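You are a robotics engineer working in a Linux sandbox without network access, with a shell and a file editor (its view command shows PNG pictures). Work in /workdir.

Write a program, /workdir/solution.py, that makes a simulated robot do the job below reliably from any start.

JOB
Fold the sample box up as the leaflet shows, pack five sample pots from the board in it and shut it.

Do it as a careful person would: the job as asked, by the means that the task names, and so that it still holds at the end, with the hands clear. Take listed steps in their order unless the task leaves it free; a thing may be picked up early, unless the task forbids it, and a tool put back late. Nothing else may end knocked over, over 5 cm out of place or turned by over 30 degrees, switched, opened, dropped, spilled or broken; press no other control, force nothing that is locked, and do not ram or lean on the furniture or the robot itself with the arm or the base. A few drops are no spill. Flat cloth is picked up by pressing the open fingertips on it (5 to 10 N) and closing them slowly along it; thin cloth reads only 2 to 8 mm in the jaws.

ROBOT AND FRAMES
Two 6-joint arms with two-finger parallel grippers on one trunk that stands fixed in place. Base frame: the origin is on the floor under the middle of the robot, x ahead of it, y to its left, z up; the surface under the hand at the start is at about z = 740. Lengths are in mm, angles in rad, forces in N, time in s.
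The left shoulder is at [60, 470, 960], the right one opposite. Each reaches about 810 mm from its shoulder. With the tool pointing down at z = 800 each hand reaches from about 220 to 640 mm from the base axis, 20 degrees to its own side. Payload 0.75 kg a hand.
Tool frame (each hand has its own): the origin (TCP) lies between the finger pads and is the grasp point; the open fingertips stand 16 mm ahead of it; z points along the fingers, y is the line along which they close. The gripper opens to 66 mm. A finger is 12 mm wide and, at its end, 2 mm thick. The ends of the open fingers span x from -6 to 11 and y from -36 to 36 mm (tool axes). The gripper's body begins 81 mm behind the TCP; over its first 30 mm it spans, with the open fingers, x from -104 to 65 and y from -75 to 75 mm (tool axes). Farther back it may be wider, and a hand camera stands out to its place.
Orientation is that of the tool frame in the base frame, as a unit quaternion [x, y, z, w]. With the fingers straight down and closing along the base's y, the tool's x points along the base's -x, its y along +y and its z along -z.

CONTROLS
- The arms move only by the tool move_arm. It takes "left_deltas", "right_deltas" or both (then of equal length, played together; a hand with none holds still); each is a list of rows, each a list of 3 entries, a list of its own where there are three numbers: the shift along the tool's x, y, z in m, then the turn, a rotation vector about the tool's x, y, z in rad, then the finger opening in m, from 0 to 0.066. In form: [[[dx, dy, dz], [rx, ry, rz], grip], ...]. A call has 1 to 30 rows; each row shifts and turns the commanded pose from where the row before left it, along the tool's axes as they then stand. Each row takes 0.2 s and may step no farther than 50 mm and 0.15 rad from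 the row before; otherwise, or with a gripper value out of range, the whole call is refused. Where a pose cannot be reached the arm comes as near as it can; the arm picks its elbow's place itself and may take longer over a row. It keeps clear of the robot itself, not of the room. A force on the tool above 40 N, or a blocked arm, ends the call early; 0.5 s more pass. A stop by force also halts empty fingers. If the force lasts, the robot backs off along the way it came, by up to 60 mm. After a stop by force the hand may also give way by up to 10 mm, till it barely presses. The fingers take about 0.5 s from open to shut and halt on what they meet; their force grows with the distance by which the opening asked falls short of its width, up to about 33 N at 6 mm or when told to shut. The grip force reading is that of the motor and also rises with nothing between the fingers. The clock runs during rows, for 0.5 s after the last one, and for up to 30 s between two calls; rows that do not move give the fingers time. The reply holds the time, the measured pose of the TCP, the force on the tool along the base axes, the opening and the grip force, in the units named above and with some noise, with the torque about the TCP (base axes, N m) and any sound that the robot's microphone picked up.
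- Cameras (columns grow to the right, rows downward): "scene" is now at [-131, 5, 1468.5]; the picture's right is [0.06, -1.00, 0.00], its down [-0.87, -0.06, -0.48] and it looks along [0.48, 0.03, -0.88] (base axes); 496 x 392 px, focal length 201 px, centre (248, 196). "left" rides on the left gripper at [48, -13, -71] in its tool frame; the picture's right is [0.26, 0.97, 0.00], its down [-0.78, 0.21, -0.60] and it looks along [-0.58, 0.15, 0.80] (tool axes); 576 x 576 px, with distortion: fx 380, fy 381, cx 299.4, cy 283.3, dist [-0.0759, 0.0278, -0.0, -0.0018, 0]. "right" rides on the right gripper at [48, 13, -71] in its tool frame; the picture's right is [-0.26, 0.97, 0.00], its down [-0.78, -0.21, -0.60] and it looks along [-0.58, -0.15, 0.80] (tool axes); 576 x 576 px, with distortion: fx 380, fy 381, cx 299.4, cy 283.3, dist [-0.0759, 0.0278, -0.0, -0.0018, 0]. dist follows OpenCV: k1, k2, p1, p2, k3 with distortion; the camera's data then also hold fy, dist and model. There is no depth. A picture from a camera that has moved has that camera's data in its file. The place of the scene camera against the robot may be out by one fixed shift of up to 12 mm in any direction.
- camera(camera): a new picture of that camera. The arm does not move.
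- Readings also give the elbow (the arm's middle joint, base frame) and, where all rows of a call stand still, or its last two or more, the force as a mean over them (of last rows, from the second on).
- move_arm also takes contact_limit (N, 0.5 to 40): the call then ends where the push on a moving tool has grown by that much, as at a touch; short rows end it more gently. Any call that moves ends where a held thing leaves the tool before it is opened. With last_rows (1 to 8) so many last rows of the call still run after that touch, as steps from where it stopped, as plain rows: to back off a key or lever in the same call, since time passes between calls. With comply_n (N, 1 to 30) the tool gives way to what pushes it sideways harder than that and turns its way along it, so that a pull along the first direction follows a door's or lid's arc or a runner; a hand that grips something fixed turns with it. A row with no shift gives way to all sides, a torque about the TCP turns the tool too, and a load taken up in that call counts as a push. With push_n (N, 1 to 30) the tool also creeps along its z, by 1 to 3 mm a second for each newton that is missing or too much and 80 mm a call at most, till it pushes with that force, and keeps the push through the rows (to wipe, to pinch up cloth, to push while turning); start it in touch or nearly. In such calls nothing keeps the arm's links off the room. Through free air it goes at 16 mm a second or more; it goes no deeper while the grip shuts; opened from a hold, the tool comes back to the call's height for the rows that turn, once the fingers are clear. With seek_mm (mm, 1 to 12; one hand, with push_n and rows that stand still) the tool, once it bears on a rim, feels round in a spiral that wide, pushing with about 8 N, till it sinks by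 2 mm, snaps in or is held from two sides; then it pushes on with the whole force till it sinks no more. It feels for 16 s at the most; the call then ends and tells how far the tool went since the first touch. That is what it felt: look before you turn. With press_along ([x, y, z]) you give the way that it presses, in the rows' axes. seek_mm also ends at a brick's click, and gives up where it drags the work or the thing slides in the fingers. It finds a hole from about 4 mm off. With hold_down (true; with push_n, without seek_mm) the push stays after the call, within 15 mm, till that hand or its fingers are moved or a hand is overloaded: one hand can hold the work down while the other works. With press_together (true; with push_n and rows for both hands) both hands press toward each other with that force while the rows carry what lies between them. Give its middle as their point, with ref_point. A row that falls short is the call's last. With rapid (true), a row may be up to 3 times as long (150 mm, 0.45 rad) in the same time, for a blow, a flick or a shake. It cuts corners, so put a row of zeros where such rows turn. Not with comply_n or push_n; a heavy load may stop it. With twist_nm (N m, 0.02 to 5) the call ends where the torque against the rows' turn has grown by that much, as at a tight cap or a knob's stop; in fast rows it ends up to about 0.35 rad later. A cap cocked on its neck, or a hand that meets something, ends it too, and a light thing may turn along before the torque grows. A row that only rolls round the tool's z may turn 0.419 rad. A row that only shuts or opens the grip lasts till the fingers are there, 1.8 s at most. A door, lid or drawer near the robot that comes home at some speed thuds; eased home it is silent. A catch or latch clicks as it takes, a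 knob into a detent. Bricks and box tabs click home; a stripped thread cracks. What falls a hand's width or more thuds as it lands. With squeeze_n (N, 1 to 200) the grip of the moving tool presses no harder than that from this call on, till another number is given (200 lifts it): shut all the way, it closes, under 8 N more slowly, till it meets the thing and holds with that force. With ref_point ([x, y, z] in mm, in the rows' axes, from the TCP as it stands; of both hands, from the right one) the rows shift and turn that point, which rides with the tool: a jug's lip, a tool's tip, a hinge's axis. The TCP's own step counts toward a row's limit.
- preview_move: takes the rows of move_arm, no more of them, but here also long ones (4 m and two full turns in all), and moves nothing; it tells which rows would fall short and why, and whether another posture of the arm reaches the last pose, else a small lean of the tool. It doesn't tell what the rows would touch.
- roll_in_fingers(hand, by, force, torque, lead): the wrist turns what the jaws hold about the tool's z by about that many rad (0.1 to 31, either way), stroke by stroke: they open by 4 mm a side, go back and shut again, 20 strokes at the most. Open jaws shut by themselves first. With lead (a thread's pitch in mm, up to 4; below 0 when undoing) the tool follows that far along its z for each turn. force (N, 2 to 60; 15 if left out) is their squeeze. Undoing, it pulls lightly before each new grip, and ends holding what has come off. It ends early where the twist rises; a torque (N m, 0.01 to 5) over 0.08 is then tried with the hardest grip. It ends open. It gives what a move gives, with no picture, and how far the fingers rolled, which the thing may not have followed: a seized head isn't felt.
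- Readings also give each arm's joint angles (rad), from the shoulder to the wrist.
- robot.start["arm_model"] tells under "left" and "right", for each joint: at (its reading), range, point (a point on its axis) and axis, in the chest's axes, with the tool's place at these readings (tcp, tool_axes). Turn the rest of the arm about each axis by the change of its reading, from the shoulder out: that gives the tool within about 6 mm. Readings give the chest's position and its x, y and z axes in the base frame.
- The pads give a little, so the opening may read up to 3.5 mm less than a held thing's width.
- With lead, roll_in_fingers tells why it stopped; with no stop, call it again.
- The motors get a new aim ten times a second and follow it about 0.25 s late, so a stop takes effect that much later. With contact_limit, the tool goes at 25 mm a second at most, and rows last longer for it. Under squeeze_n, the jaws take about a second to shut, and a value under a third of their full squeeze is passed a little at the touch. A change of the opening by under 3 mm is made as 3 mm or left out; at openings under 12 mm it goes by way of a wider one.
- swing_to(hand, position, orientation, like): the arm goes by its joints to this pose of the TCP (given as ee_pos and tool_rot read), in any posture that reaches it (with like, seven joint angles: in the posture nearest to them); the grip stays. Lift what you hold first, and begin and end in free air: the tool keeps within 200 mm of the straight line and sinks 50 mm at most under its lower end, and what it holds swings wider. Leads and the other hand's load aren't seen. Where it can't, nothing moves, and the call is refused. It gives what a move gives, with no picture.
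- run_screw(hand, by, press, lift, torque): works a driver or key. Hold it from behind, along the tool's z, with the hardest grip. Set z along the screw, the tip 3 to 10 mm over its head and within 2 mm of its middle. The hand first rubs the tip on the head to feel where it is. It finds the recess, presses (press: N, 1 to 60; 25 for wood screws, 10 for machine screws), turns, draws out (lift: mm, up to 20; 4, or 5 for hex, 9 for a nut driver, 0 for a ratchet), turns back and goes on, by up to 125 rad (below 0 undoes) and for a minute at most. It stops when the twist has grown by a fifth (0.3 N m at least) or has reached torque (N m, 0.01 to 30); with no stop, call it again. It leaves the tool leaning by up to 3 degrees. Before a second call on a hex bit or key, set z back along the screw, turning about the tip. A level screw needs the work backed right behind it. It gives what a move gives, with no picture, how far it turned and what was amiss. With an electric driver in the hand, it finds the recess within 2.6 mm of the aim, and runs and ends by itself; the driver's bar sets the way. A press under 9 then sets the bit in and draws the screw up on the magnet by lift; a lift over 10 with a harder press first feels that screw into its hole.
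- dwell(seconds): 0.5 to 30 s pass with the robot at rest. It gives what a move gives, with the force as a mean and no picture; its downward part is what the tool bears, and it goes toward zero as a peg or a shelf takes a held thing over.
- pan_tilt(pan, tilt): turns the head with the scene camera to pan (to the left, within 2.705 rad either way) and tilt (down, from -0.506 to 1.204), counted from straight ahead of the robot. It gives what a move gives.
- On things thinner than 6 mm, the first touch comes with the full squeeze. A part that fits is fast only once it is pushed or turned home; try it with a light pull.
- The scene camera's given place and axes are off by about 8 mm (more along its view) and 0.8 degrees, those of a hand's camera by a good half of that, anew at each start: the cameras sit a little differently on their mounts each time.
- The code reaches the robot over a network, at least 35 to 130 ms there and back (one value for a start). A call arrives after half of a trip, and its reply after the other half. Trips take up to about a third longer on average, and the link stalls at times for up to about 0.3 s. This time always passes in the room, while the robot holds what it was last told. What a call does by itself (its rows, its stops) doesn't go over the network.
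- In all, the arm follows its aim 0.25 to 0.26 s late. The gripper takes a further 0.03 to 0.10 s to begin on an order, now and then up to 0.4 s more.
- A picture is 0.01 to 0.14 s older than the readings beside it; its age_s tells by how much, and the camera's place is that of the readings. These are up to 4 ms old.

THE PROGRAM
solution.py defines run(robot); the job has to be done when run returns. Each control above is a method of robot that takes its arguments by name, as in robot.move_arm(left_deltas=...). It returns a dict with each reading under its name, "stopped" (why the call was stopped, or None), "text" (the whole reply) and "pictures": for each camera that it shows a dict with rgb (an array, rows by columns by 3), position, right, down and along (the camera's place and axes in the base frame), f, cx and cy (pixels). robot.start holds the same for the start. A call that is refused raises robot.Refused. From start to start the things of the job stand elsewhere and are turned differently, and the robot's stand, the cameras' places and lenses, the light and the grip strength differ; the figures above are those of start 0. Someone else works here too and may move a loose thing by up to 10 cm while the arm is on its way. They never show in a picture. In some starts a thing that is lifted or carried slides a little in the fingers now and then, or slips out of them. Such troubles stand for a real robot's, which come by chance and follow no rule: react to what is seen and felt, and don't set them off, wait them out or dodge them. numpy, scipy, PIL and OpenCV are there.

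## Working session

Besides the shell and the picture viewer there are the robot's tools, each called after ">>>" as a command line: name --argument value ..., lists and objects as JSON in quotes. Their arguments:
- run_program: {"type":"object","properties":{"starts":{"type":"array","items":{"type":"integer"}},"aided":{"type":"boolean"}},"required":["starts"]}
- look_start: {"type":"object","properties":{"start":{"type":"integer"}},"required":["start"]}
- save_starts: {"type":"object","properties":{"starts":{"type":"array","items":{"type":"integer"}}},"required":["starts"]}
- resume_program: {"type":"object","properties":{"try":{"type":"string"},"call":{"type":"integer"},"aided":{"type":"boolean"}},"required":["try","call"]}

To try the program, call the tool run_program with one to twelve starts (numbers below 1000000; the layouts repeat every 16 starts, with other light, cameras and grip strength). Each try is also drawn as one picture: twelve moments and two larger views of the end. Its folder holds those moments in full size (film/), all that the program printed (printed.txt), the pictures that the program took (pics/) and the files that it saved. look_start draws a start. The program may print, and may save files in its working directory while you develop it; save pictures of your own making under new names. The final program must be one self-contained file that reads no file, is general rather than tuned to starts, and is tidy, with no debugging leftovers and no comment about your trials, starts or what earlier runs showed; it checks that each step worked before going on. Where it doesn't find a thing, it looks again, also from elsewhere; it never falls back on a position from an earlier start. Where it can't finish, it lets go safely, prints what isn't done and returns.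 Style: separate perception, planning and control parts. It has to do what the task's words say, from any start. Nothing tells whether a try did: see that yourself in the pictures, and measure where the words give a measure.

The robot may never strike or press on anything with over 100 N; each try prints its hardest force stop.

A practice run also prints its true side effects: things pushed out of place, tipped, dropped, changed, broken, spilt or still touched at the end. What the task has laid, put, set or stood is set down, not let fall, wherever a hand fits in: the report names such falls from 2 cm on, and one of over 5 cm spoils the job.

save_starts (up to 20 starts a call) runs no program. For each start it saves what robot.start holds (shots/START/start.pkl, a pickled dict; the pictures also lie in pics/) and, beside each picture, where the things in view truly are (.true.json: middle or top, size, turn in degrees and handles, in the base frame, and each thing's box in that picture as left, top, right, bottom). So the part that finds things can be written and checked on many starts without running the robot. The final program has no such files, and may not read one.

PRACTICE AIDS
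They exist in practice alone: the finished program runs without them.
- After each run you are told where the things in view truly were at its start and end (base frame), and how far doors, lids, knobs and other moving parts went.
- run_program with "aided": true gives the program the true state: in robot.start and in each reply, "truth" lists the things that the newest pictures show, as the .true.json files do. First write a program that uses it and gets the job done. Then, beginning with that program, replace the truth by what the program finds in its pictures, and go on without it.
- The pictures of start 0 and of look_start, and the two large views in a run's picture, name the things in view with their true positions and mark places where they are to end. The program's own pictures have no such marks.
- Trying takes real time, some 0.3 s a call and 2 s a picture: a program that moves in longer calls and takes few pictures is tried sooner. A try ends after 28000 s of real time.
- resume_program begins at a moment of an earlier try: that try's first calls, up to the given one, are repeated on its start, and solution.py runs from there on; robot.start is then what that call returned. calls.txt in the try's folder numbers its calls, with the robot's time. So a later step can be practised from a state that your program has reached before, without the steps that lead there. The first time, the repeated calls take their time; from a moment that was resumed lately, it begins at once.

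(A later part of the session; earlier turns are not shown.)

```bash
cd /workdir; sed -n 1,400p src/c_plan.py
```

```text
# ======================================================================================================================
# Planning: room for the arms
# ======================================================================================================================

WRIST_REACH, BODY_MARGIN, HAND_MARGIN, FINGER_MARGIN, AMPLE = 597.0, 8.0, 14.0, 2.0, 20.0


def joint_room(hand, joints):
    """For each posture, how far it is from the ends of the arm's range, in mm at the hand."""
    ends = np.minimum(joints - JOINT_RANGE[:, 0], JOINT_RANGE[:, 1] - joints).min(-1)
    upper = np.linalg.norm(UPPER_ARM)
    bend = joints[..., 2] - np.arctan2(UPPER_ARM[0], UPPER_ARM[2])
    stretch = np.sqrt(upper ** 2 + FOREARM ** 2 + 2 * upper * FOREARM * np.cos(bend))
    return np.minimum(200 * (ends - 0.09), WRIST_REACH - stretch)


def ball_room(balls, world, touching=(), leading=()):
    """For each posture, the mm that hand and forearm have to spare, but for panels that the fingers touch or lead along."""
    clear = np.where(ON_FINGER, np.inf, balls[..., 2] - TABLE_Z - CARD)
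    for solid in world.fixtures() + world.contents():
        clear = np.minimum(clear, solid.distance(balls))
    for name, solid in world.box.raised_solids().items():
        if name not in leading:
            clear = np.minimum(clear, np.where(ON_FINGER & (name in touching), np.inf, solid.distance(balls)))
    clear = clear - BALL_RADII
    return np.where(ON_FINGER, 3 * (clear - FINGER_MARGIN), clear - BODY_MARGIN).min(-1)


def room_between(balls, others):
    """For each posture of one arm, the mm to spare from all the postures of the other."""
    gaps = cdist(balls.reshape(-1, 3), others.reshape(-1, 3)) - np.tile(BALL_RADII, others[..., 0, 0].size)
    return (gaps.min(-1).reshape(balls.shape[:-1]) - BALL_RADII).min(-1) - HAND_MARGIN


def park_joints(hand):
    waist = 40.0 if hand == 'left' else 0.0
    return solve_arm(hand, SHOULDER[hand] + vectors(200 * cosd(waist), 200 * sind(waist), 80), hand_rot(waist + 90))


def plan_travel(hand, start, goal, gap, world, others, laden=False):
    """Joint angles along a free way between two postures, lifting the arm as far as needed."""
    def spare(joints):
        arm = Arm(hand, joints)
        balls = arm.balls(gap)
        rooms = [ball_room(balls, world), room_between(balls, others)]
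        if laden:
            solids = [TABLE, *world.fixtures(), *world.box.solids().values()]
            rooms += [solid.distance(arm.tcp + arm.rot @ PADS) - 1.5 * POT_RADIUS for solid in solids]
        return np.min(rooms, axis=0)

    def lifted(joints, by):
        return joints - by * np.eye(6)[1]

    needed, park = min(6.0, spare(np.array([start, goal])).min() - 1), park_joints(hand)
    lifts = sorted(itertools.product((0, 0.12, 0.25, 0.4, 0.6), repeat=2), key=sum)
    routes = [[lifted(start, a), lifted(goal, b)] for a, b in lifts]
    routes += [[lifted(start, a), np.r_[start[0], park[1:3], start[3:]], np.r_[goal[0], park[1:3], goal[3:]], lifted(goal, b)]
               for a, b in lifts]
    for route in routes:
        if spare(polyline([start, *route, goal], 0.06)).min() >= needed:
            return polyline([start, *route, goal], 0.17)[1:]
    raise Trouble(f'there is no free way for the {hand} arm')


def leaning(hand, points, lean, roll):
    """Fingers down, the wrist leaning toward the arm's shoulder."""
    x, y, _ = np.moveaxis(SHOULDER[hand] - points, -1, 0)
    return hand_rot(np.degrees(np.arctan2(y, x)), lean) @ turn(2, roll)


def plan_view(hand, seat, points, distance, world, others, near, taken=()):
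    """A posture in which the hand's camera sees most of these points, from another side than in the views already taken."""
    target = points.mean(0)
    lean, roll, factor = grid(np.arange(-30, 46, 7.5), np.arange(-180, 180, 15.0), [0.8, 1.0, 1.25]).T
    rots = leaning(hand, target, lean, roll)
    along = rots @ seat.rot[:, 2]
    tcps = target - along * (distance * factor)[:, None] - rots @ seat.origin
    joints = solve_arm(hand, tcps, rots)
    rays = unit((points - tcps[:, None]) @ rots - seat.origin)
    fingers = hand_balls(FULL_GAP)[BALL_SIDES != 0] - seat.origin
    hidden = ((fingers ** 2).sum(-1) - (rays @ fingers.T) ** 2 < (HAND_BALLS[BALL_SIDES != 0, 3] + 3) ** 2).any(-1)
    seen = ~hidden & (np.abs(rays @ seat.rot[:, :2]).max(-1) < 0.7 * rays @ seat.rot[:, 2])
    merit = (80 * seen.mean(-1) - 60 * np.hypot(along[:, 0], along[:, 1]) ** 2 - 50 * np.abs(factor - 1)
             - 4 * np.abs(joints - near).max(-1))
    for view in taken:
        merit += 25 * np.minimum(np.linalg.norm(rots[:, :, 0] - view.carrier().rot[:, 0], axis=-1), 1.4)
    reachable = np.flatnonzero(joint_room(hand, joints) > 5)
    balls = Arm(hand, joints[reachable]).balls(FULL_GAP)
    free = reachable[(ball_room(balls, world) > 12) & (room_between(balls, others) > 10)
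                     & (balls[..., 2].min(-1) > TABLE_Z + 70)]
    return joints[free[np.argmax(merit[free])]] if len(free) else None


# ======================================================================================================================
# Planning: the strokes of each step, in the frame of the box
# ======================================================================================================================

@dataclass(eq=False)
class Way:
    """One way to do a step: named strokes, the panels that the fingers touch, and the panel angles passed through."""
    strokes: dict
    touching: tuple = ()
    stages: tuple = ({},)
    held_on: tuple = ()
    cost: float = 0.0
    frame: Frame = field(default_factory=lambda: Frame.flat(0, 0, 0))
    leading: tuple = ()
    partners: tuple = ()
    lifts: tuple = ()

    def __post_init__(self):
        self.outline = sum((s[np.unique(np.linspace(0, len(s) - 1, 4).astype(int))] for s in self.strokes.values()),
                           next(iter(self.strokes.values()))[0]).placed(self.frame)


@dataclass
class Plan:
    """A way and the hand that takes it; for the other hand, a pose that holds the box down or a plan of its own."""
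    way: Way
    hand: str
    merit: float
    hold: Stroke = None
    partner: 'Plan' = None


def on_flap(radius, angle, inward=0.0):
    """In the frame of a crease, a point of its flap."""
    return vectors(-radius * cosd(angle) + inward * sind(angle), 0, CARD / 2 + radius * sind(angle) + inward * cosd(angle))


def seating(flip, lean, beyond=6.0, behind=4.0):
    """One finger comes down beyond a flap's edge, and the hand tilts till the other one stands behind the crease."""
    outer = vectors(behind - FULL_GAP + 1, 0, 0)
    return {'descend': Stroke.of_tip(outer + np.r_[vectors(-beyond, 0, [75, 45, 22, 12, 7]), ramp([-beyond, 0, 7], 7 * Z, 4)],
                                     hand_rot(0, -5, lean, flip), FULL_GAP, -flip),
            'seat': Stroke.of_tip(outer, hand_rot(0, SEAT_TILTS, lean, flip), FULL_GAP, -flip, force=-14 * Z)}


def pumping(length, starts, flip, lean, behind=4.0):
    """The outer finger takes the flap by its edge, and the hand rocks on the inner one to lift it.

    The flap keeps a part of each lift, so that the next one, from the next of these angles, takes it higher."""
    push, strokes = -20 * Z, {}
    for number, start in enumerate(starts):
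        anchor = vectors(2 if number else behind, 0, CARD)
        to_edge = on_flap(length, start + np.r_[np.linspace(0, 2.1, 8), 2.8, 4, ramp(4, PUMP, 4)], -CARD / 2) - anchor
        slopes = np.degrees(np.arctan2(to_edge[:, 2], -to_edge[:, 0]))
        tilts = slopes - slopes[0] + LEVEL_TILT + start / 20
        gaps = np.linalg.norm(to_edge, axis=1) * cosd(slopes - tilts)
        closing = np.r_[FULL_GAP, ramp(FULL_GAP, gaps[0], 5), [gaps[0]] * 3]
        rots, opening = hand_rot(0, tilts, lean, flip), np.minimum(gaps[-1] + 3 + 5 * np.arange(9), FULL_GAP)
        strokes[f'pinch {number}'] = Stroke.of_tip(anchor, rots[0], closing, flip,
                                                   np.where(closing > gaps[0], closing, gaps[0] - OVERCLOSE), push)
        strokes[f'rock {number}'] = Stroke.of_tip(anchor, rots[1:], gaps[1:], flip, gaps[1:] - OVERCLOSE, push)
        ease = Stroke.of_tip(anchor, hand_rot(0, np.linspace(tilts[-1], 2, 9), lean, flip), opening, flip)
        strokes[f'ease {number}'] = (strokes[f'rock {number}'][[-1, -1]] + ease).pushing(LIGHT_PUSH)
    return strokes


def forking(length, flip, lean):
    """From the end of the prising, the fingers go round the lifted flap and shut on it."""
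    tilt, gap, lifted, radius = -30.0, 34.0, 19.0, length - 16
    upward, across = vectors(sind(tilt), 0, cosd(tilt)), vectors(cosd(tilt), 0, -sind(tilt))
    beside = on_flap(length, lifted, -CARD / 2) - 3 * across
    under = beside - upward * (beside[2] - 3) / upward[2]
    share = np.linspace(0, 1, 9)[1:]
    fork = Stroke.of_tip(np.linspace(vectors(4 - FULL_GAP, 0, 9), under, 9)[1:], hand_rot(0, 4 + (tilt - 4) * share, lean, flip),
                         FULL_GAP + (gap - FULL_GAP) * share ** 2, -flip)
    gaps = np.maximum(gap * (1 - 1.2 * share), 0)
    shut = Stroke.of_tip(np.linspace(under + across * gap / 2, on_flap(radius, 90 + tilt), 9)[1:],
                         hand_rot(0, tilt, lean, flip), gaps)
    return {'fork': fork, 'shut': shut + shut[[-1, -1]]}, radius


def swinging(radius, start, end, flip, lean, gap=0.0):
    angles = ramp(start, end, 6)
    return Stroke.of_tip(on_flap(radius, angles), hand_rot(0, angles - 90, lean, flip), gap)


def creasing(start, behind, points, overclose, flip, lean):
    """With a standing flap between the fingers, one goes down behind it and the other presses it over by these points."""
    anchor, push = vectors(behind, 0, CARD), -18 * Z
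    over = Stroke.of_tip(anchor + 10 * Z, hand_rot(0, 3, lean, flip), FULL_GAP, flip)
    to_flap = np.r_[vectors([-64], 0, [3]), points - anchor]
    gaps = np.linalg.norm(to_flap, axis=1)
    crease = Stroke.of_tip(anchor, hand_rot(0, np.degrees(np.arctan2(to_flap[:, 2], -to_flap[:, 0])), lean, flip), gaps, flip,
                           gaps - overclose, push)
    part = Stroke.of_tip(np.linspace(start, anchor + 10 * Z, 7)[1:], hand_rot(0, np.linspace(-15, 3, 7)[1:], lean, flip),
                         np.minimum(np.linspace(0, 80, 7)[1:], FULL_GAP), flip)
    return {'part': part, 'anchor': over.shifted(-10 * Z), 'crease': crease,
            'leave': replace(crease, grip=gaps + 4)[np.r_[-1, len(gaps) - 1:0:-2]].pushing(LIGHT_PUSH) + over + over.onward(70 * Z, 20)}


LEVEL_TILT, SEAT_TILTS = -np.degrees(np.arcsin(CARD / FULL_GAP)), np.arange(-5, 1.1, 0.5)
PUMP, OVERCLOSE, SWING, EAR_PEAK, LIGHT_PUSH = 43.0, 11.0, 128.0, 147.0, -10 * Z
FLAP_PEAKS = {'left side': 158.0, 'right side': 158.0, 'left lid wing': 172.0,
              'right lid wing': 172.0, 'lid flap': 116.0}
FLAP_LIFTS, HEM_LIFTS, HEM_TILT = (0, 17), (0, 10, 18, 24, 28, 31, 33, 35), 40.0
LEANS = (0, -12, 12, -24, 24)


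def rest_angle(peak):
    """Where a crease springs back to."""
    return 0.65 * (peak - 11)


@functools.cache
def flap_ways(name):
    """Ways to fold a flap while its parent lies flat."""
    panel, peak, ways = PANELS[name], FLAP_PEAKS[name], []
    angles, swing = ramp(70, peak, 8), min(peak, SWING)
    points = np.r_[vectors([-14], 0, [17]), on_flap(np.linspace(24, 30, len(angles)), angles, -CARD / 2)]
    for along, flip, lean in itertools.product((0, -22, 22), (1, -1), LEANS):
        fork, radius = forking(panel.length, flip, lean)
        strokes = {**seating(flip, lean), **pumping(panel.length, FLAP_LIFTS, flip, lean), **fork,
                   'fold': swinging(radius, 60, swing, flip, lean), 'return': swinging(radius, swing, rest_angle(swing), flip, lean)}
        if peak > swing:
            strokes.update(creasing(on_flap(radius, rest_angle(swing)), 46, points, 0, flip, lean))
        else:
            opened = strokes['return'][[-1] * 3].opened(34)
            strokes['leave'] = opened + opened.onward(-60 * opened.rot[0, :, 2], 20)
        ways.append(Way(strokes, (name,), ({name: 60}, {name: swing}), (), abs(along) / 8 + abs(lean) / 3,
                        panel.frame @ Frame.flat(0, along, 0), lifts=FLAP_LIFTS))
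    return tuple(ways)


def hemming(flip, lean):
    """The fingers close in on the narrow wall top and take it along as the hand tilts, a little farther each time."""
    def anchored(tilts, gaps, grips, newtons):
        return Stroke.of_tip(vectors(3, 0, CARD), hand_rot(0, tilts, lean, flip), gaps, flip, grips, -newtons * Z)

    gaps, opening = np.r_[ramp(38, 7, 4), 7, 7, 7], np.linspace(12, 24, 9)
    above = anchored(-6, 24, 24, 0).shifted(8 * Z)
    return {'close': anchored(1, gaps, np.where(gaps > 7, gaps, 0), 18), 'first hem': anchored(ramp(1, 30, 3), 7, 0, 16),
            'first ease': anchored(np.linspace(30, -6, 9), opening - 3, opening, 10),
            'shut': anchored(-6, [20, 16, 12, 8, 8, 8, 8], [20, 16, 12, 0, 0, 0, 0], 16),
            'hem': anchored(ramp(-6, HEM_TILT, 3), 7, 0, 16),
            'ease': anchored(np.linspace(HEM_TILT, -6, 9), opening - 3, opening, 10),
            'leave': above + above.opened(40).shifted(5 * X).onward(70 * Z, 20)}


@functools.cache
def hem_ways():
    """Ways to crease the wall top and the inner wall while the front wall lies flat."""
    ways, flap, behind = [], ('wall top', 'inner wall'), 7.0
    length = sum(PANELS[name].length for name in flap)
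    for along, flip, lean in itertools.product((0, -15, 15), (1, -1), LEANS[:3]):
        strokes = {**seating(flip, lean, behind=behind), **pumping(length, HEM_LIFTS, flip, lean, behind), **hemming(flip, lean)}
        ways.append(Way(strokes, flap, ({'wall top': 60}, {'wall top': 130}), (), abs(along) / 8 + abs(lean) / 3,
                        PANELS['wall top'].frame @ Frame.flat(0, along, 0), lifts=HEM_LIFTS))
    return tuple(ways)


@functools.cache
def ear_ways(name):
    """One finger stands inside the ear, and the other comes round it from outside and takes the ear along.

    The first sweep keeps the finger flat on the ear, so that it cannot push the side wall over and jam the ear."""
    ear, side = PANELS[name], PANELS[PANELS[name].parent]
    outward, onward = -side.frame.rot[:, 0], -ear.frame.rot[:, 0]
    corner, push = vectors(side.crease[0], ear.crease[1], CARD), -16 * Z

    def beside_ear(radius, angle, clear):
        radius, angle, clear = (np.reshape(value, (-1, 1)) for value in (radius, angle, clear))
        return (corner + radius * (cosd(angle) * onward - sind(angle) * outward)
                + clear * (sind(angle) * onward + cosd(angle) * outward))

    def sweeping(radius, start, end, least, flip):
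        angles = np.r_[[start] * 3, ramp(start, end, 7)]
        anchor = beside_ear(radius, end, -CARD / 2)[0]
        outer = beside_ear(np.maximum(radius * cosd(end - angles), least), angles, np.r_[28, 20, 13, np.linspace(7, 0, len(angles) - 3)])
        x, y, _ = (anchor - outer).T
        gaps = np.minimum(np.hypot(x, y), FULL_GAP)
        return Stroke.of_tip(anchor, hand_rot(np.degrees(np.arctan2(y, x)), np.interp(gaps, [5, 40], [0, 4]), 0, flip), gaps, flip)

    ways = []
    for flip in (1, -1):
        sweeps = [sweeping(*sweep, flip) for sweep in EAR_SWEEPS]
        strokes = {'descend': sweeps[0][[0] * 3].shifted(vectors(0, 0, [75, 45, 15]))}
        for number, (sweep, onward_sweep) in enumerate(zip(sweeps, sweeps[1:] + [None])):
            back = sweep[[-1, -1, -2, -3, -4, -5, -6, -8, -10, 1, 0, 0]].pushing(LIGHT_PUSH)
            if onward_sweep:
                above = Stroke.of_tip(np.linspace(sweep.tip[0], onward_sweep.tip[0], 5) + 10 * Z, Slerp([0, 4], Rotation.from_matrix(
                    [sweep.rot[0], onward_sweep.rot[0]]))(range(5)).as_matrix(), FULL_GAP, flip)
            else:
                above = back.onward(70 * Z, 18).pushing(0)
            strokes.update({f'anchor {number}': sweep[0], f'return {number}': back + above,
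                            f'sweep {number}': (sweep + replace(sweep[[-1] * 2], grip=np.zeros(2))).pushing(push)})
        ways.append(Way(strokes, (name, ear.parent), tuple({name: angle} for angle in (0, 60, EAR_PEAK))))
    return tuple(ways)


EAR_SWEEPS = ((47, 0, 56, 26), (40, 26, 110, 30), (50, 58, EAR_PEAK, 30))
FRONT = ('front wall', 'wall top', 'inner wall', 'left front ear', 'right front ear')
SIDES = ('left side', 'right side')
LID = ('back wall', 'lid', 'left lid wing', 'right lid wing', 'lid flap')
ROLLED = dict.fromkeys(FRONT + SIDES, 90.0)
RIDGE = 53.5


def rolling(flip, lean):
    """The outer finger stands the front wall up, the inner one takes the inner wall down, and both squeeze it home."""
    angles = np.r_[14, 22, ramp(22, 90, 6)]
    tilts = np.interp(angles, [20, 60], [2, 20])
    ridge = on_flap(RIDGE, angles, -CARD / 2)
    outer = ridge - np.interp(angles, [14, 90], [8, 14])[:, None] * vectors(sind(tilts), 0, cosd(tilts))
    stand = Stroke.of_tip(outer, hand_rot(0, tilts, lean, flip), FULL_GAP, -flip, force=np.outer(angles / 90, 5 * X))
    tilts = ramp(20, -30, 6)
    rear = Stroke.of_tip(vectors(-CARD / 2 - 14 * sind(np.maximum(tilts, 0)), 0, np.linspace(43, 45, len(tilts))),
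                         hand_rot(0, tilts, lean, flip), FULL_GAP, -flip, force=3 * X)

    def outside(heights, tilts, gaps, grips, inward, down):
        return Stroke.of_tip(vectors(-CARD / 2, 0, heights), hand_rot(0, tilts, lean, flip), gaps, -flip, grips,
                             vectors(inward, 0, np.negative(down)))

    gaps, tilts, heights, down = polyline([(FULL_GAP, -30, 45, 0), (35, -30, 45, 0), (35, -3, 44, 4), (36, 2, 30, 5), (36, 2, 9, 3)], 4).T
    closing = np.r_[ramp(36, 10, 2), 10, 10, 10]
    opened = outside(12, [4, 2, 0], 34, 34, 0, 0)
    return {'stand': stand, 'rear': rear, 'roll': outside(heights, tilts, gaps, gaps, 3, down),
            'squeeze': outside(9, np.interp(closing, [10, 26], [-1, 2]), closing, np.minimum(closing, 2 * closing - 26), 3, 3),
            'shear': outside(9, np.r_[ramp(-2, 7, 1.5), 7, 7], 10, 0, 3, 6),
            'regrip': outside(9, [6, 3, 0, -3, -3, -3, -3, -3], [14] * 4 + [10] * 4, [14] * 4 + [0] * 4, 0, 0),
            'leave': opened + opened.onward(70 * Z, 20)}


@functools.cache
def front_ways():
    """Ways to lift the front wall by the ridge that the folded inner wall makes, and to roll it over the ears."""
    ways = []
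    for along, flip, lean in itertools.product((0, -15, 15), (1, -1), LEANS[:3]):
        strokes = {**seating(flip, lean, 14), **pumping(RIDGE - 3, FLAP_LIFTS, flip, lean), **rolling(flip, lean)}
        ways.append(Way(strokes, FRONT, ({}, {'front wall': 35}, ROLLED), LID[:-1], abs(along) / 8 + abs(lean) / 3,
                        PANELS['front wall'].frame @ Frame.flat(0, along, 0), lifts=FLAP_LIFTS))
    return tuple(ways)


@functools.cache
def wall_ways(name, angle=80.0):
    """Ways to take hold of a side wall that stands at about this angle, and to leave it upright."""
    ways = []
    for along, flip, lean in itertools.product((0, -30, 30), (1, -1), (0, -20, 20)):
        descend = Stroke.of_tip(on_flap(30, angle) + vectors(0, 0, [60, 35, 15, 0]), hand_rot(0, angle - 90, lean, flip), 40)
        upright = swinging(30, angle, 90 if angle == 90 else 97, flip, lean)
        opened = upright[[-1] * 3].opened(34)
        strokes = {'descend': descend, 'hold': descend[[-1] * 4].opened(0),
                   'leave': upright + upright[[-1] * 3] + opened + opened.onward(60 * Z, 20)}
        ways.append(Way(strokes, (name,), cost=abs(along) / 8 + abs(lean) / 3, frame=PANELS[name].frame @ Frame.flat(0, along, 0)))
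    return tuple(ways)


def grip_ways(box):
    """Ways to take the box by a wall that stands, or to drag the flat blank with a fingertip."""
    angle = 90.0 if box.angles['front wall'] > 50 else 80.0
    ways = [way for name in SIDES if box.angles[name] > 50 for way in wall_ways(name, angle)]
    for heading, y in itertools.product(range(0, 360, 45), (30, 60)) if not ways else ():
        descend = Stroke.of_tip(vectors(0, y, CARD + np.array([70, 40, 20, 10])), hand_rot(heading))
        ways.append(Way({'descend': descend, 'hold': descend[-1].shifted(-10 * Z), 'leave': descend[::-1]}))
    return ways


def on_lid(wall, lid):
    """The frame that takes points of the flat lid to where they are at these angles of back wall and lid."""
    return PANELS['back wall'].folded(wall) @ PANELS['lid'].folded(lid)


@functools.cache
def back_ways():
    """Ways to raise the back wall by a wing of the lid, which swivels between the fingertips."""
    def holding(side, flip, angles, leans):
        pivots = [on_lid(min(angle, 90), max(angle - 90, 0)).out([side * PANELS['lid'].outline[0, 0], 210, 30]) for angle in angles]
        return Stroke.of_pads(np.array(pivots), hand_rot(180, 0, leans, flip))

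    ways, angles = [], np.r_[0, ramp(0, 102, 4)]
    for side, flip, leans in itertools.product((1, -1), (1, -1), ((0, 40), (20, 46), (-20, 40))):
        rise = holding(side, flip, angles, np.interp(angles, angles[[0, -1]], leans))
        sink = rise[::-1][:int((angles > BACK_REST).sum())]
        opened = sink[[-1] * 3].opened(34)
        strokes = {'descend': rise[[0] * 4].opened(40).shifted(np.outer([-70, -45, -20, 0], rise.rot[0, :, 2])),
                   'hold': rise[[0] * 4], 'rise': rise[1:], 'sink': sink,
                   'leave': opened + opened.onward(-60 * opened.rot[0, :, 2], 20)}
        ways.append(Way(strokes, (), ({}, {'back wall': 45}, {'back wall': 90, 'lid': 12}), FRONT[:3], abs(leans[0]) / 10, leading=LID))
    return tuple(ways)


def lid_top(slope, along):
    """A point on the outside of the lid, so far from its hinge, while the back wall stands."""
    return vectors(0, 74 - along * cosd(slope) + CARD / 2 * sind(slope), 50.7 + along * sind(slope) + CARD / 2 * cosd(slope))


@functools.cache
def tuck_ways():
    """Ways for the hand in front: it keeps the box from sliding, then takes the lid by its edge and tucks the flap in."""
    ways = []
    for (tilt, gap, inmost), flip, lean in itertools.product(((-25, 35, 104), (-15, 40, 97)), (1, -1), (0, -15, 15, -28, 28)):
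        def fork(points, tilts=tilt):
            return Stroke.of_tip(points, hand_rot(90, tilts, lean, flip), gap, flip)

        edge = inmost + 26
```

```bash
cd /workdir; sed -n 400,775p src/c_plan.py
```

```text
        edge = inmost + 26
        around = polyline([(0, -84, 38), (0, -102, 60), (0, -100, 125), lid_top(32, edge) + 20 * Z, lid_top(32, edge)], 12)
        pressed = fork(lid_top(np.array([7, 5, 3.5, 2, 1, 0.5]), 128))
        strokes = {'descend': fork(polyline([(0, -92, 110), (0, -86, 38), (0, -77, 36)], 15), -38),
                   'take': fork(around, np.interp(range(len(around)), [3, 9], [-38, tilt])) + fork(lid_top(ramp(32, 25, 2), edge)),
                   'push': fork(lid_top(np.linspace(25, 21, 9), np.linspace(edge, inmost, 9))),
                   'tuck': fork(lid_top(ramp(21, 13, 2), inmost + np.array([0, 0, 1, 2]))),
                   'slip': fork(lid_top(np.linspace(12.5, 9, 6), np.linspace(inmost + 6, 128, 6))),
                   'press': pressed, 'leave': pressed.onward(20 * Z, 4) + pressed.shifted(20 * Z).onward(60 * Z, 20)}
        ways.append(Way(strokes, FRONT, ({'back wall': 90, 'lid': 65},), cost=abs(lean) / 5, leading=LID))
    return tuple(ways)


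@functools.cache
def lid_ways():
    """Ways for the hand behind: one finger sweeps back wall and lid over, and the other ends as a stop behind the wall."""
    ways, walls, slopes = [], ramp(40, 90, 5), ramp(90, 32, 4)
    rising = np.r_[vectors(0, [235, 225, 210], [100, 102, 105]), vectors(0, 74 + 170 * cosd(walls), CARD / 2 + 170 * sind(walls))]
    points = np.r_[rising, lid_top(slopes, np.interp(slopes, [32, 60, 90], [56, 110, 121]))]
    tilts = np.r_[np.full(len(rising), 20), np.interp(slopes, [32, 60], [36, 20])]
    gaps = np.r_[np.linspace(20, FULL_GAP, len(rising)), np.full(len(slopes), FULL_GAP)]
    behind = vectors(0, [79, 76, 74, 73.5], 40)
    _, across, up = (lid_top(32, 54) - behind).T
    for flip, lean in itertools.product((1, -1), (0, -15, 15, -28, 28)):
        sweep = Stroke.of_tip(points, hand_rot(90, tilts, lean, flip), gaps, -flip)
        stop = Stroke.of_tip(behind, hand_rot(90, np.degrees(np.arctan2(up, -across)), lean, flip), np.hypot(across, up), flip)
        strokes = {'descend': sweep[[0] * 5].shifted(vectors(0, 0, np.linspace(100, 0, 5))), 'sweep': sweep + stop,
                   'leave': stop.onward(12 * Y, 4) + stop.shifted(12 * Y).onward(70 * Z, 18)}
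        ways.append(Way(strokes, (), ({}, {'back wall': 90}, SHUT), cost=abs(lean) / 5, leading=LID, partners=tuck_ways()))
    return tuple(ways)


SHUT = dict.fromkeys(LID, 90.0)
BACK_REST = 50.0
HOLD_SPOTS = {'back wall': grid([-80, 0, 80], [105], [CARD]), 'lid': grid([-80, 0, 80], [150, 195, 240], [CARD]),
              'left lid wing': grid([-116], [175, 220], [CARD]), 'right lid wing': grid([116], [175, 220], [CARD]),
              'wall top': grid([-80, -40, 0, 40, 80], [-70.5], [52.4])}


def hold_spots(way):
    return np.concatenate([spots for name, spots in HOLD_SPOTS.items() if name in way.held_on])


def plan_hold(hand, world, way, others):
    """The best pose in which a hand can press the box on the table while the other hand takes its way."""
    spots = hold_spots(way)
    spot, lean, roll = grid(np.arange(len(spots)), [0, 15, 30, 42], [0, 45, 90, 135, 180, -135, -90, -45]).T
    points = world.box.frame.out(spots[spot.astype(int)])
    poses = Stroke.of_tip(points, leaning(hand, points, lean, roll))
    joints = solve_arm(hand, poses.tcp, poses.rot)
    spare, cost = joint_room(hand, joints), lean / 8 + np.linalg.norm(spots, axis=1)[spot.astype(int)] / 40 + np.abs(joints[:, 5])
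    for stage in (*way.stages, None):
        left = np.flatnonzero(spare >= 0)
        if not len(left):
            return None, -np.inf
        balls = Arm(hand, joints[left]).balls(0.0)
        spare[left] = np.minimum(spare[left], room_between(balls, others) if stage is None else ball_room(balls, world.bent(stage), way.held_on))
    best = np.argmax(np.where(spare >= 0, np.minimum(spare, AMPLE) - cost, -np.inf))
    return (poses[int(best)], spare[best]) if spare[best] >= 0 else (None, -np.inf)


def rim_room(world, stages):
    """The mm that the box has to spare from the other things while it passes through these stages."""
    rim = np.concatenate([world.box.bent(stage).rim(25) for stage in stages])
    rim = rim[rim[:, 2] > TABLE_Z + 2 * CARD]
    return min(solid.distance(rim).min() for solid in world.fixtures()) - BODY_MARGIN if len(rim) else np.inf


def partner_room(plan, world, others):
    """The mm that the hand with this plan has to spare, from the other arm as well."""
    if plan is None:
        return -np.inf
    path = plan.way.outline.placed(world.box.frame)
    balls = Arm(plan.hand, solve_arm(plan.hand, path.tcp, path.rot)).balls(path.gap)
    return min(plan.merit + plan.way.cost, room_between(balls, others).min() + HAND_MARGIN / 2)


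def choose(ways, world, enough=np.inf, hands=HANDS):
    """The best plan that these ways offer where the box now is, or the first with enough room; None if there is none."""
    ranked, box_room = [], rim_room(world, ways[0].stages)
    for way, hand in itertools.product(ways, hands) if box_room >= 0 else ():
        path = way.outline.placed(world.box.frame)
        joints = solve_arm(hand, path.tcp, path.rot)
        spare = min(joint_room(hand, joints).min(), box_room, AMPLE, *-3 * TABLE.distance(path.tip[path.tip[:, 2] < TABLE_Z + 5]))
        if spare >= 0 and np.abs(np.diff(joints, axis=0)).max() < np.pi:
            ranked.append((spare - way.cost, spare, way, hand, joints))
    best, partners = None, {}
    for merit, spare, way, hand, joints in sorted(ranked, key=lambda entry: -entry[0]):
        if best and (best.merit >= merit or best.merit + best.way.cost >= enough):
            break
        balls, hold = Arm(hand, joints).balls(way.outline.gap), None
        spare = min(spare, *(ball_room(balls, world.bent(stage), way.touching, way.leading).min() for stage in way.stages))
        if way.held_on and spare >= 0:
            hold, hold_room = plan_hold(OTHER[hand], world, way, balls)
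            spare = min(spare, hold_room)
        if way.partners and spare >= 0:
            if hand not in partners:
                partners[hand] = choose(way.partners, world, enough, [OTHER[hand]])
            spare = min(spare, partner_room(partners[hand], world, Arm(hand, joints[-5]).balls(FULL_GAP)))
        if spare >= 0 and (not best or spare - way.cost > best.merit):
            best = Plan(way, hand, spare - way.cost, hold, partners.get(hand))
    return best


# ======================================================================================================================
# Planning: where the box has to stand for a step, and how it gets there
# ======================================================================================================================

MAP_CORNER, MAP_CELL, MAP_SIZE = np.array([-150.0, -700.0]), 5.0, np.array([250, 350])
YAW_TO_MM, PASSING_ROOM, GOOD_ROOM, HOLDER_REACH = 3.0, 14.0, 8.0, 700.0
REACH_RADII, REACH_YAWS = np.arange(100, 900, 20.0), np.arange(-180, 181, 7.5)


def thinned(points, spacing):
    """One low and one high point, at most, of each square of this size."""
    return points[np.unique(np.c_[np.round(points[:, :2] / spacing), points[:, 2] > 20], axis=0, return_index=True)[1]]


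class Floor:
    """Where on the table the box has room in its present shape, and the shortest ways to there."""

    def __init__(self, world, may_turn):
        cells = MAP_CORNER + MAP_CELL * grid(*map(np.arange, MAP_SIZE))
        layers = [np.min([solid.distance(vectors(*cells.T, TABLE_Z + height)) for solid in world.fixtures()], axis=0)
                  for height in (2, 40)]
        self.map = np.reshape(layers, (2, *MAP_SIZE))
        self.rim = thinned(world.box.frame.into(world.box.rim(20)), 14)
        here, self.step = world.box.place, 15.0 if may_turn else 6.0
        axes = [now + self.step * np.arange(min(0, np.ceil((low - now) / self.step)), max(0, (high - now) // self.step) + 1)
                for now, (low, high) in zip(here, [(280, 660), (-150, 600)])]
        axes.append(here[2] + np.arange(0, 360 if may_turn else 1, self.step / YAW_TO_MM))
        self.places = grid(*axes)
        self.start = int(np.argmin(np.linalg.norm(self.places - here, axis=1)))
        self.room, overhang = self.survey(self.rim, self.places)
        self.lengths, self.before = dijkstra(self.link(list(map(len, axes)), overhang), directed=False, indices=self.start,
                                             return_predecessors=True)

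    def work_room(self, box, way, places):
        """For each place, a guess at the room that the raised panels and the hand leave in a step."""
        rim = box.frame.into(np.concatenate([box.bent(stage).rim(25) for stage in way.stages]))
        wrists = way.outline.tcp - 90 * way.outline.rot[..., 2]
        return np.minimum(self.survey(thinned(rim[rim[:, 2] > 20], 20), places)[0] - BODY_MARGIN,
                          self.survey(thinned(wrists, 30), places)[0] - 35)

    def survey(self, rim, places):
        """For each place, the mm between points of the box and the other things, and how far they overhang the table."""
        rooms, overhangs = [], []
        for some in np.array_split(places, len(places) // 4000 + 1):
            points = rim[:, :2] @ np.swapaxes(turn(2, some[:, 2])[:, :2, :2], 1, 2) + some[:, None, :2]
            cells = np.clip(np.round((points - MAP_CORNER) / MAP_CELL).astype(int), 0, MAP_SIZE - 1)
            rooms.append(self.map[(rim[:, 2] > 20).astype(int), cells[..., 0], cells[..., 1]].min(-1, initial=99))
            overhangs.append((np.abs(points - TABLE.frame.origin[:2]) - TABLE.half[:2]).max((1, 2), initial=0))
        return np.concatenate(rooms), np.concatenate(overhangs)

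    def link(self, shape, overhang):
        toll = 1 + np.maximum(PASSING_ROOM - self.room, 0) / 2 + np.maximum(30 - self.room, 0) / 30 + overhang / 100
        free, nodes = self.room >= min(self.room[self.start] - 2, 1), np.arange(len(toll)).reshape(shape)
        pairs = [(nodes[1:], nodes[:-1], 1), (nodes[:, 1:], nodes[:, :-1], 1), (nodes[1:, 1:], nodes[:-1, :-1], 1.4),
                 (nodes[1:, :-1], nodes[:-1, 1:], 1.4), (nodes, np.roll(nodes, 1, axis=2), 1)]
        one, other, length = (np.concatenate([np.broadcast_to(pair[i], pair[0].shape).ravel() for pair in pairs]) for i in range(3))
        kept = free[one] & free[other]
        return coo_matrix(((self.step * length * (toll[one] + toll[other]) / 2)[kept], (one[kept], other[kept])), (len(toll),) * 2)

    def path_to(self, node):
        """Places from where the box is to one of the places, in as few straight legs as leave it the room."""
        nodes = [node]
        while nodes[0] != self.start:
            nodes.insert(0, self.before[nodes[0]])
        corners, scale = self.places[nodes], np.array([1, 1, YAW_TO_MM])
        corners[:, 2] = np.unwrap(corners[:, 2], period=360)
        path, first = [corners[:1]], 0
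        while first < len(nodes) - 1:
            for last in range(len(nodes) - 1, first, -1):
                leg = ramp(corners[first] * scale, corners[last] * scale, 12) / scale
                if self.survey(self.rim, leg)[0].min() >= min(self.room[nodes[first:last + 1]].min(), PASSING_ROOM) - 1:
                    break
            path.append(leg)
            first = last
        return np.concatenate(path)


@functools.cache
def reach_table(ways):
    """The room that an arm has in the best of these ways, by distance and yaw of the box as seen from its shoulder."""
    places = grid(SHOULDER['left'][0] + REACH_RADII, SHOULDER['left'][1:2], REACH_YAWS)
    rots, origins = turn(2, places[:, 2:]), vectors(places[:, :1], places[:, 1:2], TABLE_Z)
    best = np.full(len(places), -40.0)
    for way in sorted(ways, key=lambda way: way.cost):
        marks, chosen = np.c_[way.outline.tcp, 200 * way.outline.rot.reshape(-1, 9)], [0]
        for _ in range(6):
            chosen.append(np.argmax(cdist(marks, marks[chosen]).min(-1)))
        poses, open_ = way.outline[sorted(chosen)], best < AMPLE - way.cost
        joints = solve_arm('left', rotate(rots[open_], poses.tcp) + origins[open_], rots[open_] @ poses.rot)
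        spare = np.where(np.ptp(joints[..., 3:], axis=1).max(-1) < 3.6, joint_room('left', joints).min(-1), -40)
        best[open_] = np.maximum(best[open_], np.minimum(spare, 2 * AMPLE) - way.cost)
    return best.reshape(len(REACH_RADII), -1)


def reach_at(ways, places, hands=HANDS):
    """A quick guess at the merit of the best plan for each of many places of the box."""
    best = np.full(len(places), -np.inf)
    for hand in hands:
        x, y = (places[:, :2] - SHOULDER[hand][:2]).T
        at = [(np.hypot(x, y) - REACH_RADII[0]) / np.diff(REACH_RADII)[0],
              (wrap(places[:, 2] - np.degrees(np.arctan2(y, x))) - REACH_YAWS[0]) / np.diff(REACH_YAWS)[0]]
        merit = map_coordinates(reach_table(ways), at, order=1, mode='nearest')
        if ways[0].held_on:
            spots = hold_spots(ways[0])[:, :2] @ np.swapaxes(turn(2, places[:, 2])[:, :2, :2], 1, 2) + places[:, None, :2]
            merit = np.minimum(merit, HOLDER_REACH - np.linalg.norm(spots - SHOULDER[OTHER[hand]][:2], axis=-1).min(-1))
        if ways[0].partners:
            merit = np.minimum(merit, reach_at(ways[0].partners, places, [OTHER[hand]]))
        best = np.maximum(best, merit)
    return best


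def plan_station(world, agenda, tries=60):
    """A path to the place from which most of the coming steps can be done. The agenda lists groups of steps in order."""
    def worth(merits):
        total, onward, merits = 0.0, True, iter(merits)
        for group in agenda:
            group = np.array([next(merits) for _ in group])
            total = total + onward * (np.clip(group / GOOD_ROOM, 0, 1) * (1 + np.clip(group, 0, AMPLE) / 100)).sum(0)
            onward = onward & (group >= GOOD_ROOM).all(0)
        return total

    floor, steps = Floor(world, bool(world.box.raised_solids())), sum(agenda, [])
    nodes = np.flatnonzero(np.isfinite(floor.lengths))
    places, tolls = floor.places[nodes], floor.lengths[nodes] / 1500 + np.maximum(1 - floor.room[nodes] / PASSING_ROOM, 0)
    guesses, stages = [], itertools.accumulate((step.result for step in steps), Box.bent, initial=world.box)
    for step, box in zip(steps, stages):
        guesses.append(np.minimum(reach_at(step.ways, places), floor.work_room(box, step.ways[0], places)))
    guesses = np.array(guesses)
    hopes, best, best_worth = np.where(worth(guesses) > 0, worth(guesses) - tolls, -np.inf), None, -np.inf
    for attempt in range(tries):
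        at = np.argmax(hopes)
        if hopes[at] <= best_worth + attempt / tries:
            break
        merits, there = np.full(len(steps), -1.0), world.at(places[at])
        for number, step in enumerate(steps):
            hoped = np.r_[merits[:number], guesses[number:, at]]
            if worth(hoped) > worth(np.r_[merits[:number], -1, hoped[number + 1:]]):
                plan = choose(step.ways, there, AMPLE - 5)
                merits[number] = max(plan.merit, 0.5) if plan else -1
            there = there.bent(step.result)
        if worth(merits) > 0 and worth(merits) - tolls[at] > best_worth:
            best, best_worth = nodes[at], worth(merits) - tolls[at]
        apart = np.hypot(np.linalg.norm(places[:, :2] - places[at, :2], axis=1), YAW_TO_MM * wrap(places[:, 2] - places[at, 2]))
        hopes -= (hopes[at] - worth(merits) + tolls[at]) * np.exp(-(apart / 70) ** 2)
        hopes[apart < 25] = -np.inf
    return None if best is None else floor.path_to(best)


def plan_slide(world, path):
    """The hold with which the box can be moved farthest along a path, and the part of the path that it allows."""
    best = (1, np.inf, None)
    for way, hand in itertools.product(grip_ways(world.box), HANDS):
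        held = way.strokes['hold'][-1].placed(way.frame)
        rots = turn(2, path[:, 2])
        joints = solve_arm(hand, rotate(rots, held.tcp) + vectors(*path[:, :2].T, TABLE_Z), rots @ held.rot)
        spare = np.where(np.abs(np.diff(joints, axis=0, prepend=joints[:1])).max(-1) < 0.6, joint_room(hand, joints), -1)
        if spare[:2].min() >= 0:
            spare = np.minimum(spare, ball_room(Arm(hand, joints).balls(34.0), world.at((5000, 0, 0))))
        count = int(np.argmax(np.r_[spare, -1] < 0))
        merit = min(*spare[:count], AMPLE, AMPLE) - way.cost
        if (count, merit) > best[:2] and all(choose([way], world.at(path[i]), hands=[hand]) for i in (0, count - 1)):
            best = (count, merit, Plan(way, hand, merit))
    return best[2], path[:best[0]]


@dataclass
class Step:
    """A step of the folding: its panels, the angles at which it leaves them, and the least that will do."""
    name: str
    kind: str
    panels: tuple
    result: dict
    least: tuple

    @property
    def ways(self):
        for_panel = {'flap': flap_ways, 'ear': ear_ways, 'wall': wall_ways}
        if self.kind in for_panel:
            return for_panel[self.kind](self.panels[0])
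        return {'hem': hem_ways, 'front': front_ways, 'back': back_ways, 'lid': lid_ways}[self.kind]()

    def holds(self, box):
        return all(box.angles[name] >= least for name, least in zip(self.panels, self.least))


def flap_step(name, angle):
    return Step(name, 'flap', (name,), {name: angle}, (angle - 15,))


FOLDING = [[flap_step(name, 86.0) for name in SIDES],
           [Step(name, 'ear', (name,), {name: 85.0, PANELS[name].parent: 77.0}, (70,)) for name in PANELS if 'ear' in name],
           [Step('wall top', 'hem', ('wall top',), {'wall top': 62.0, 'inner wall': 30.0}, (45,))],
           [Step(f'{name} upright', 'wall', (name,), {name: 85.0}, (78,)) for name in SIDES],
           [Step('front wall', 'front', ('front wall',), ROLLED, (80,))],
           [flap_step('left lid wing', 98.0), flap_step('right lid wing', 98.0), flap_step('lid flap', 66.0)],
           [Step('back wall', 'back', ('back wall', 'lid'), {'back wall': BACK_REST - 5, 'lid': 1.0}, (30,))]]
CLOSING = [[Step('lid', 'lid', ('back wall', 'lid', 'lid flap'), SHUT, (80, 80))]]


# ======================================================================================================================
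# Planning: the pots
# ======================================================================================================================

POT_SPOTS = np.array([(-52, 27), (52, 27), (0, 0), (-52, -27), (52, -27)], float)
GRIP_HEADINGS, GRIP_LEANS = np.arange(-180, 180, 15.0), np.array([0.0, -12, 12, -24, 24, -34, 34])
GRIP_HEIGHT, HOVER, RELEASE_GAP = 18.0, 80.0, 49.0


@dataclass
class Carry:
    """A hand, the feet of a pot before and after it is carried, and the poses of the hand as seen from each."""
    hand: str
    start: np.ndarray
    goal: np.ndarray
    pick: Stroke
    place: Stroke
    merit: float


def pot_grips(gap):
    headings, leans = grid(GRIP_HEADINGS, GRIP_LEANS).T
    return Stroke.of_pads(GRIP_HEIGHT * Z, hand_rot(headings, 0, leans), gap)


def rate_grips(hand, foot, gap, world):
    """The merit of each grip on a pot that stands here, by heading and lean."""
    grips = pot_grips(gap).shifted(foot)
    joints = solve_arm(hand, grips.tcp + np.linspace(0, HOVER, 3)[:, None, None] * Z, grips.rot)
    spare = np.where(np.ptp(joints, axis=0).max(-1) < 1, joint_room(hand, joints).min(0), -1)
    reached = spare >= 0
    if reached.any():
        spare[reached] = np.minimum(spare[reached], ball_room(Arm(hand, joints[:, reached]).balls(gap), world).min(0))
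    merit = np.where(spare >= 0, np.minimum(spare, AMPLE) - np.abs(joints[0, :, 5]), -np.inf)
    return merit.reshape(len(GRIP_HEADINGS), -1) - np.abs(GRIP_LEANS) / 4


def plan_carry(hand, world, start, goal):
    """The pot keeps upright if the hand leans alike at both ends."""
    world = world.without(start)
    picks, places = rate_grips(hand, start, FULL_GAP, world), rate_grips(hand, goal, RELEASE_GAP, world)
    merits = np.minimum(picks.max(0), places.max(0))
    lean = int(np.argmax(merits))
    pick, place = (int(np.argmax(rated[:, lean])) * len(GRIP_LEANS) + lean for rated in (picks, places))
    return Carry(hand, start, goal, pot_grips(FULL_GAP)[pick], pot_grips(RELEASE_GAP)[place], merits[lean])


def plan_packing(world):
    """The next carry: of a pot into the box, or else to a free place where the arm nearer to the box can take it over."""
    def distance(hand, point):
        return np.linalg.norm(point[:2] - SHOULDER[hand][:2])

    free = [world.box.frame.out([*spot, CARD]) for spot in POT_SPOTS
            if all(np.linalg.norm(spot - taken) > 2 * POT_RADIUS + 3 for taken in world.packed)]
    near, far = sorted(HANDS, key=lambda hand: distance(hand, world.box.frame.origin))
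    pots, fallback = sorted(world.pots, key=lambda pot: distance(near, pot)), []
    for hand, pot in itertools.product((near, far), pots):
        for goal in sorted(free, key=lambda goal: -distance(OTHER[hand], goal)):
            fallback.append(plan_carry(hand, world, pot, goal))
            if fallback[-1].merit >= GOOD_ROOM:
                return fallback[-1]
    solids = [*world.fixtures()[2:], *world.box.solids().values()]
    stops = [world.foot(x, y) for x, y in grid(np.arange(270, 600, 25.0), np.arange(-200, 250, 25.0))]
    stops = [stop for stop in stops if min(solid.distance(stop + 10 * Z) for solid in solids) > 2.6 * POT_RADIUS
             and np.ptp([world.foot(*stop[:2] + 1.3 * POT_RADIUS * way)[2] for way in grid((-1, 1), (-1, 1))]) == 0]
    for stop in sorted(stops, key=lambda stop: max(distance(hand, stop) for hand in HANDS))[:12] if pots else ():
        onward = max((plan_carry(near, world, stop, goal).merit for goal in free), default=-np.inf)
        relay = plan_carry(far, world, pots[0], stop)
        fallback.append(replace(relay, merit=min(relay.merit, onward)))
        if fallback[-1].merit >= GOOD_ROOM:
            break
    best = max(fallback, key=lambda carry: carry.merit, default=None)
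    return best if best and np.isfinite(best.merit) else None
```

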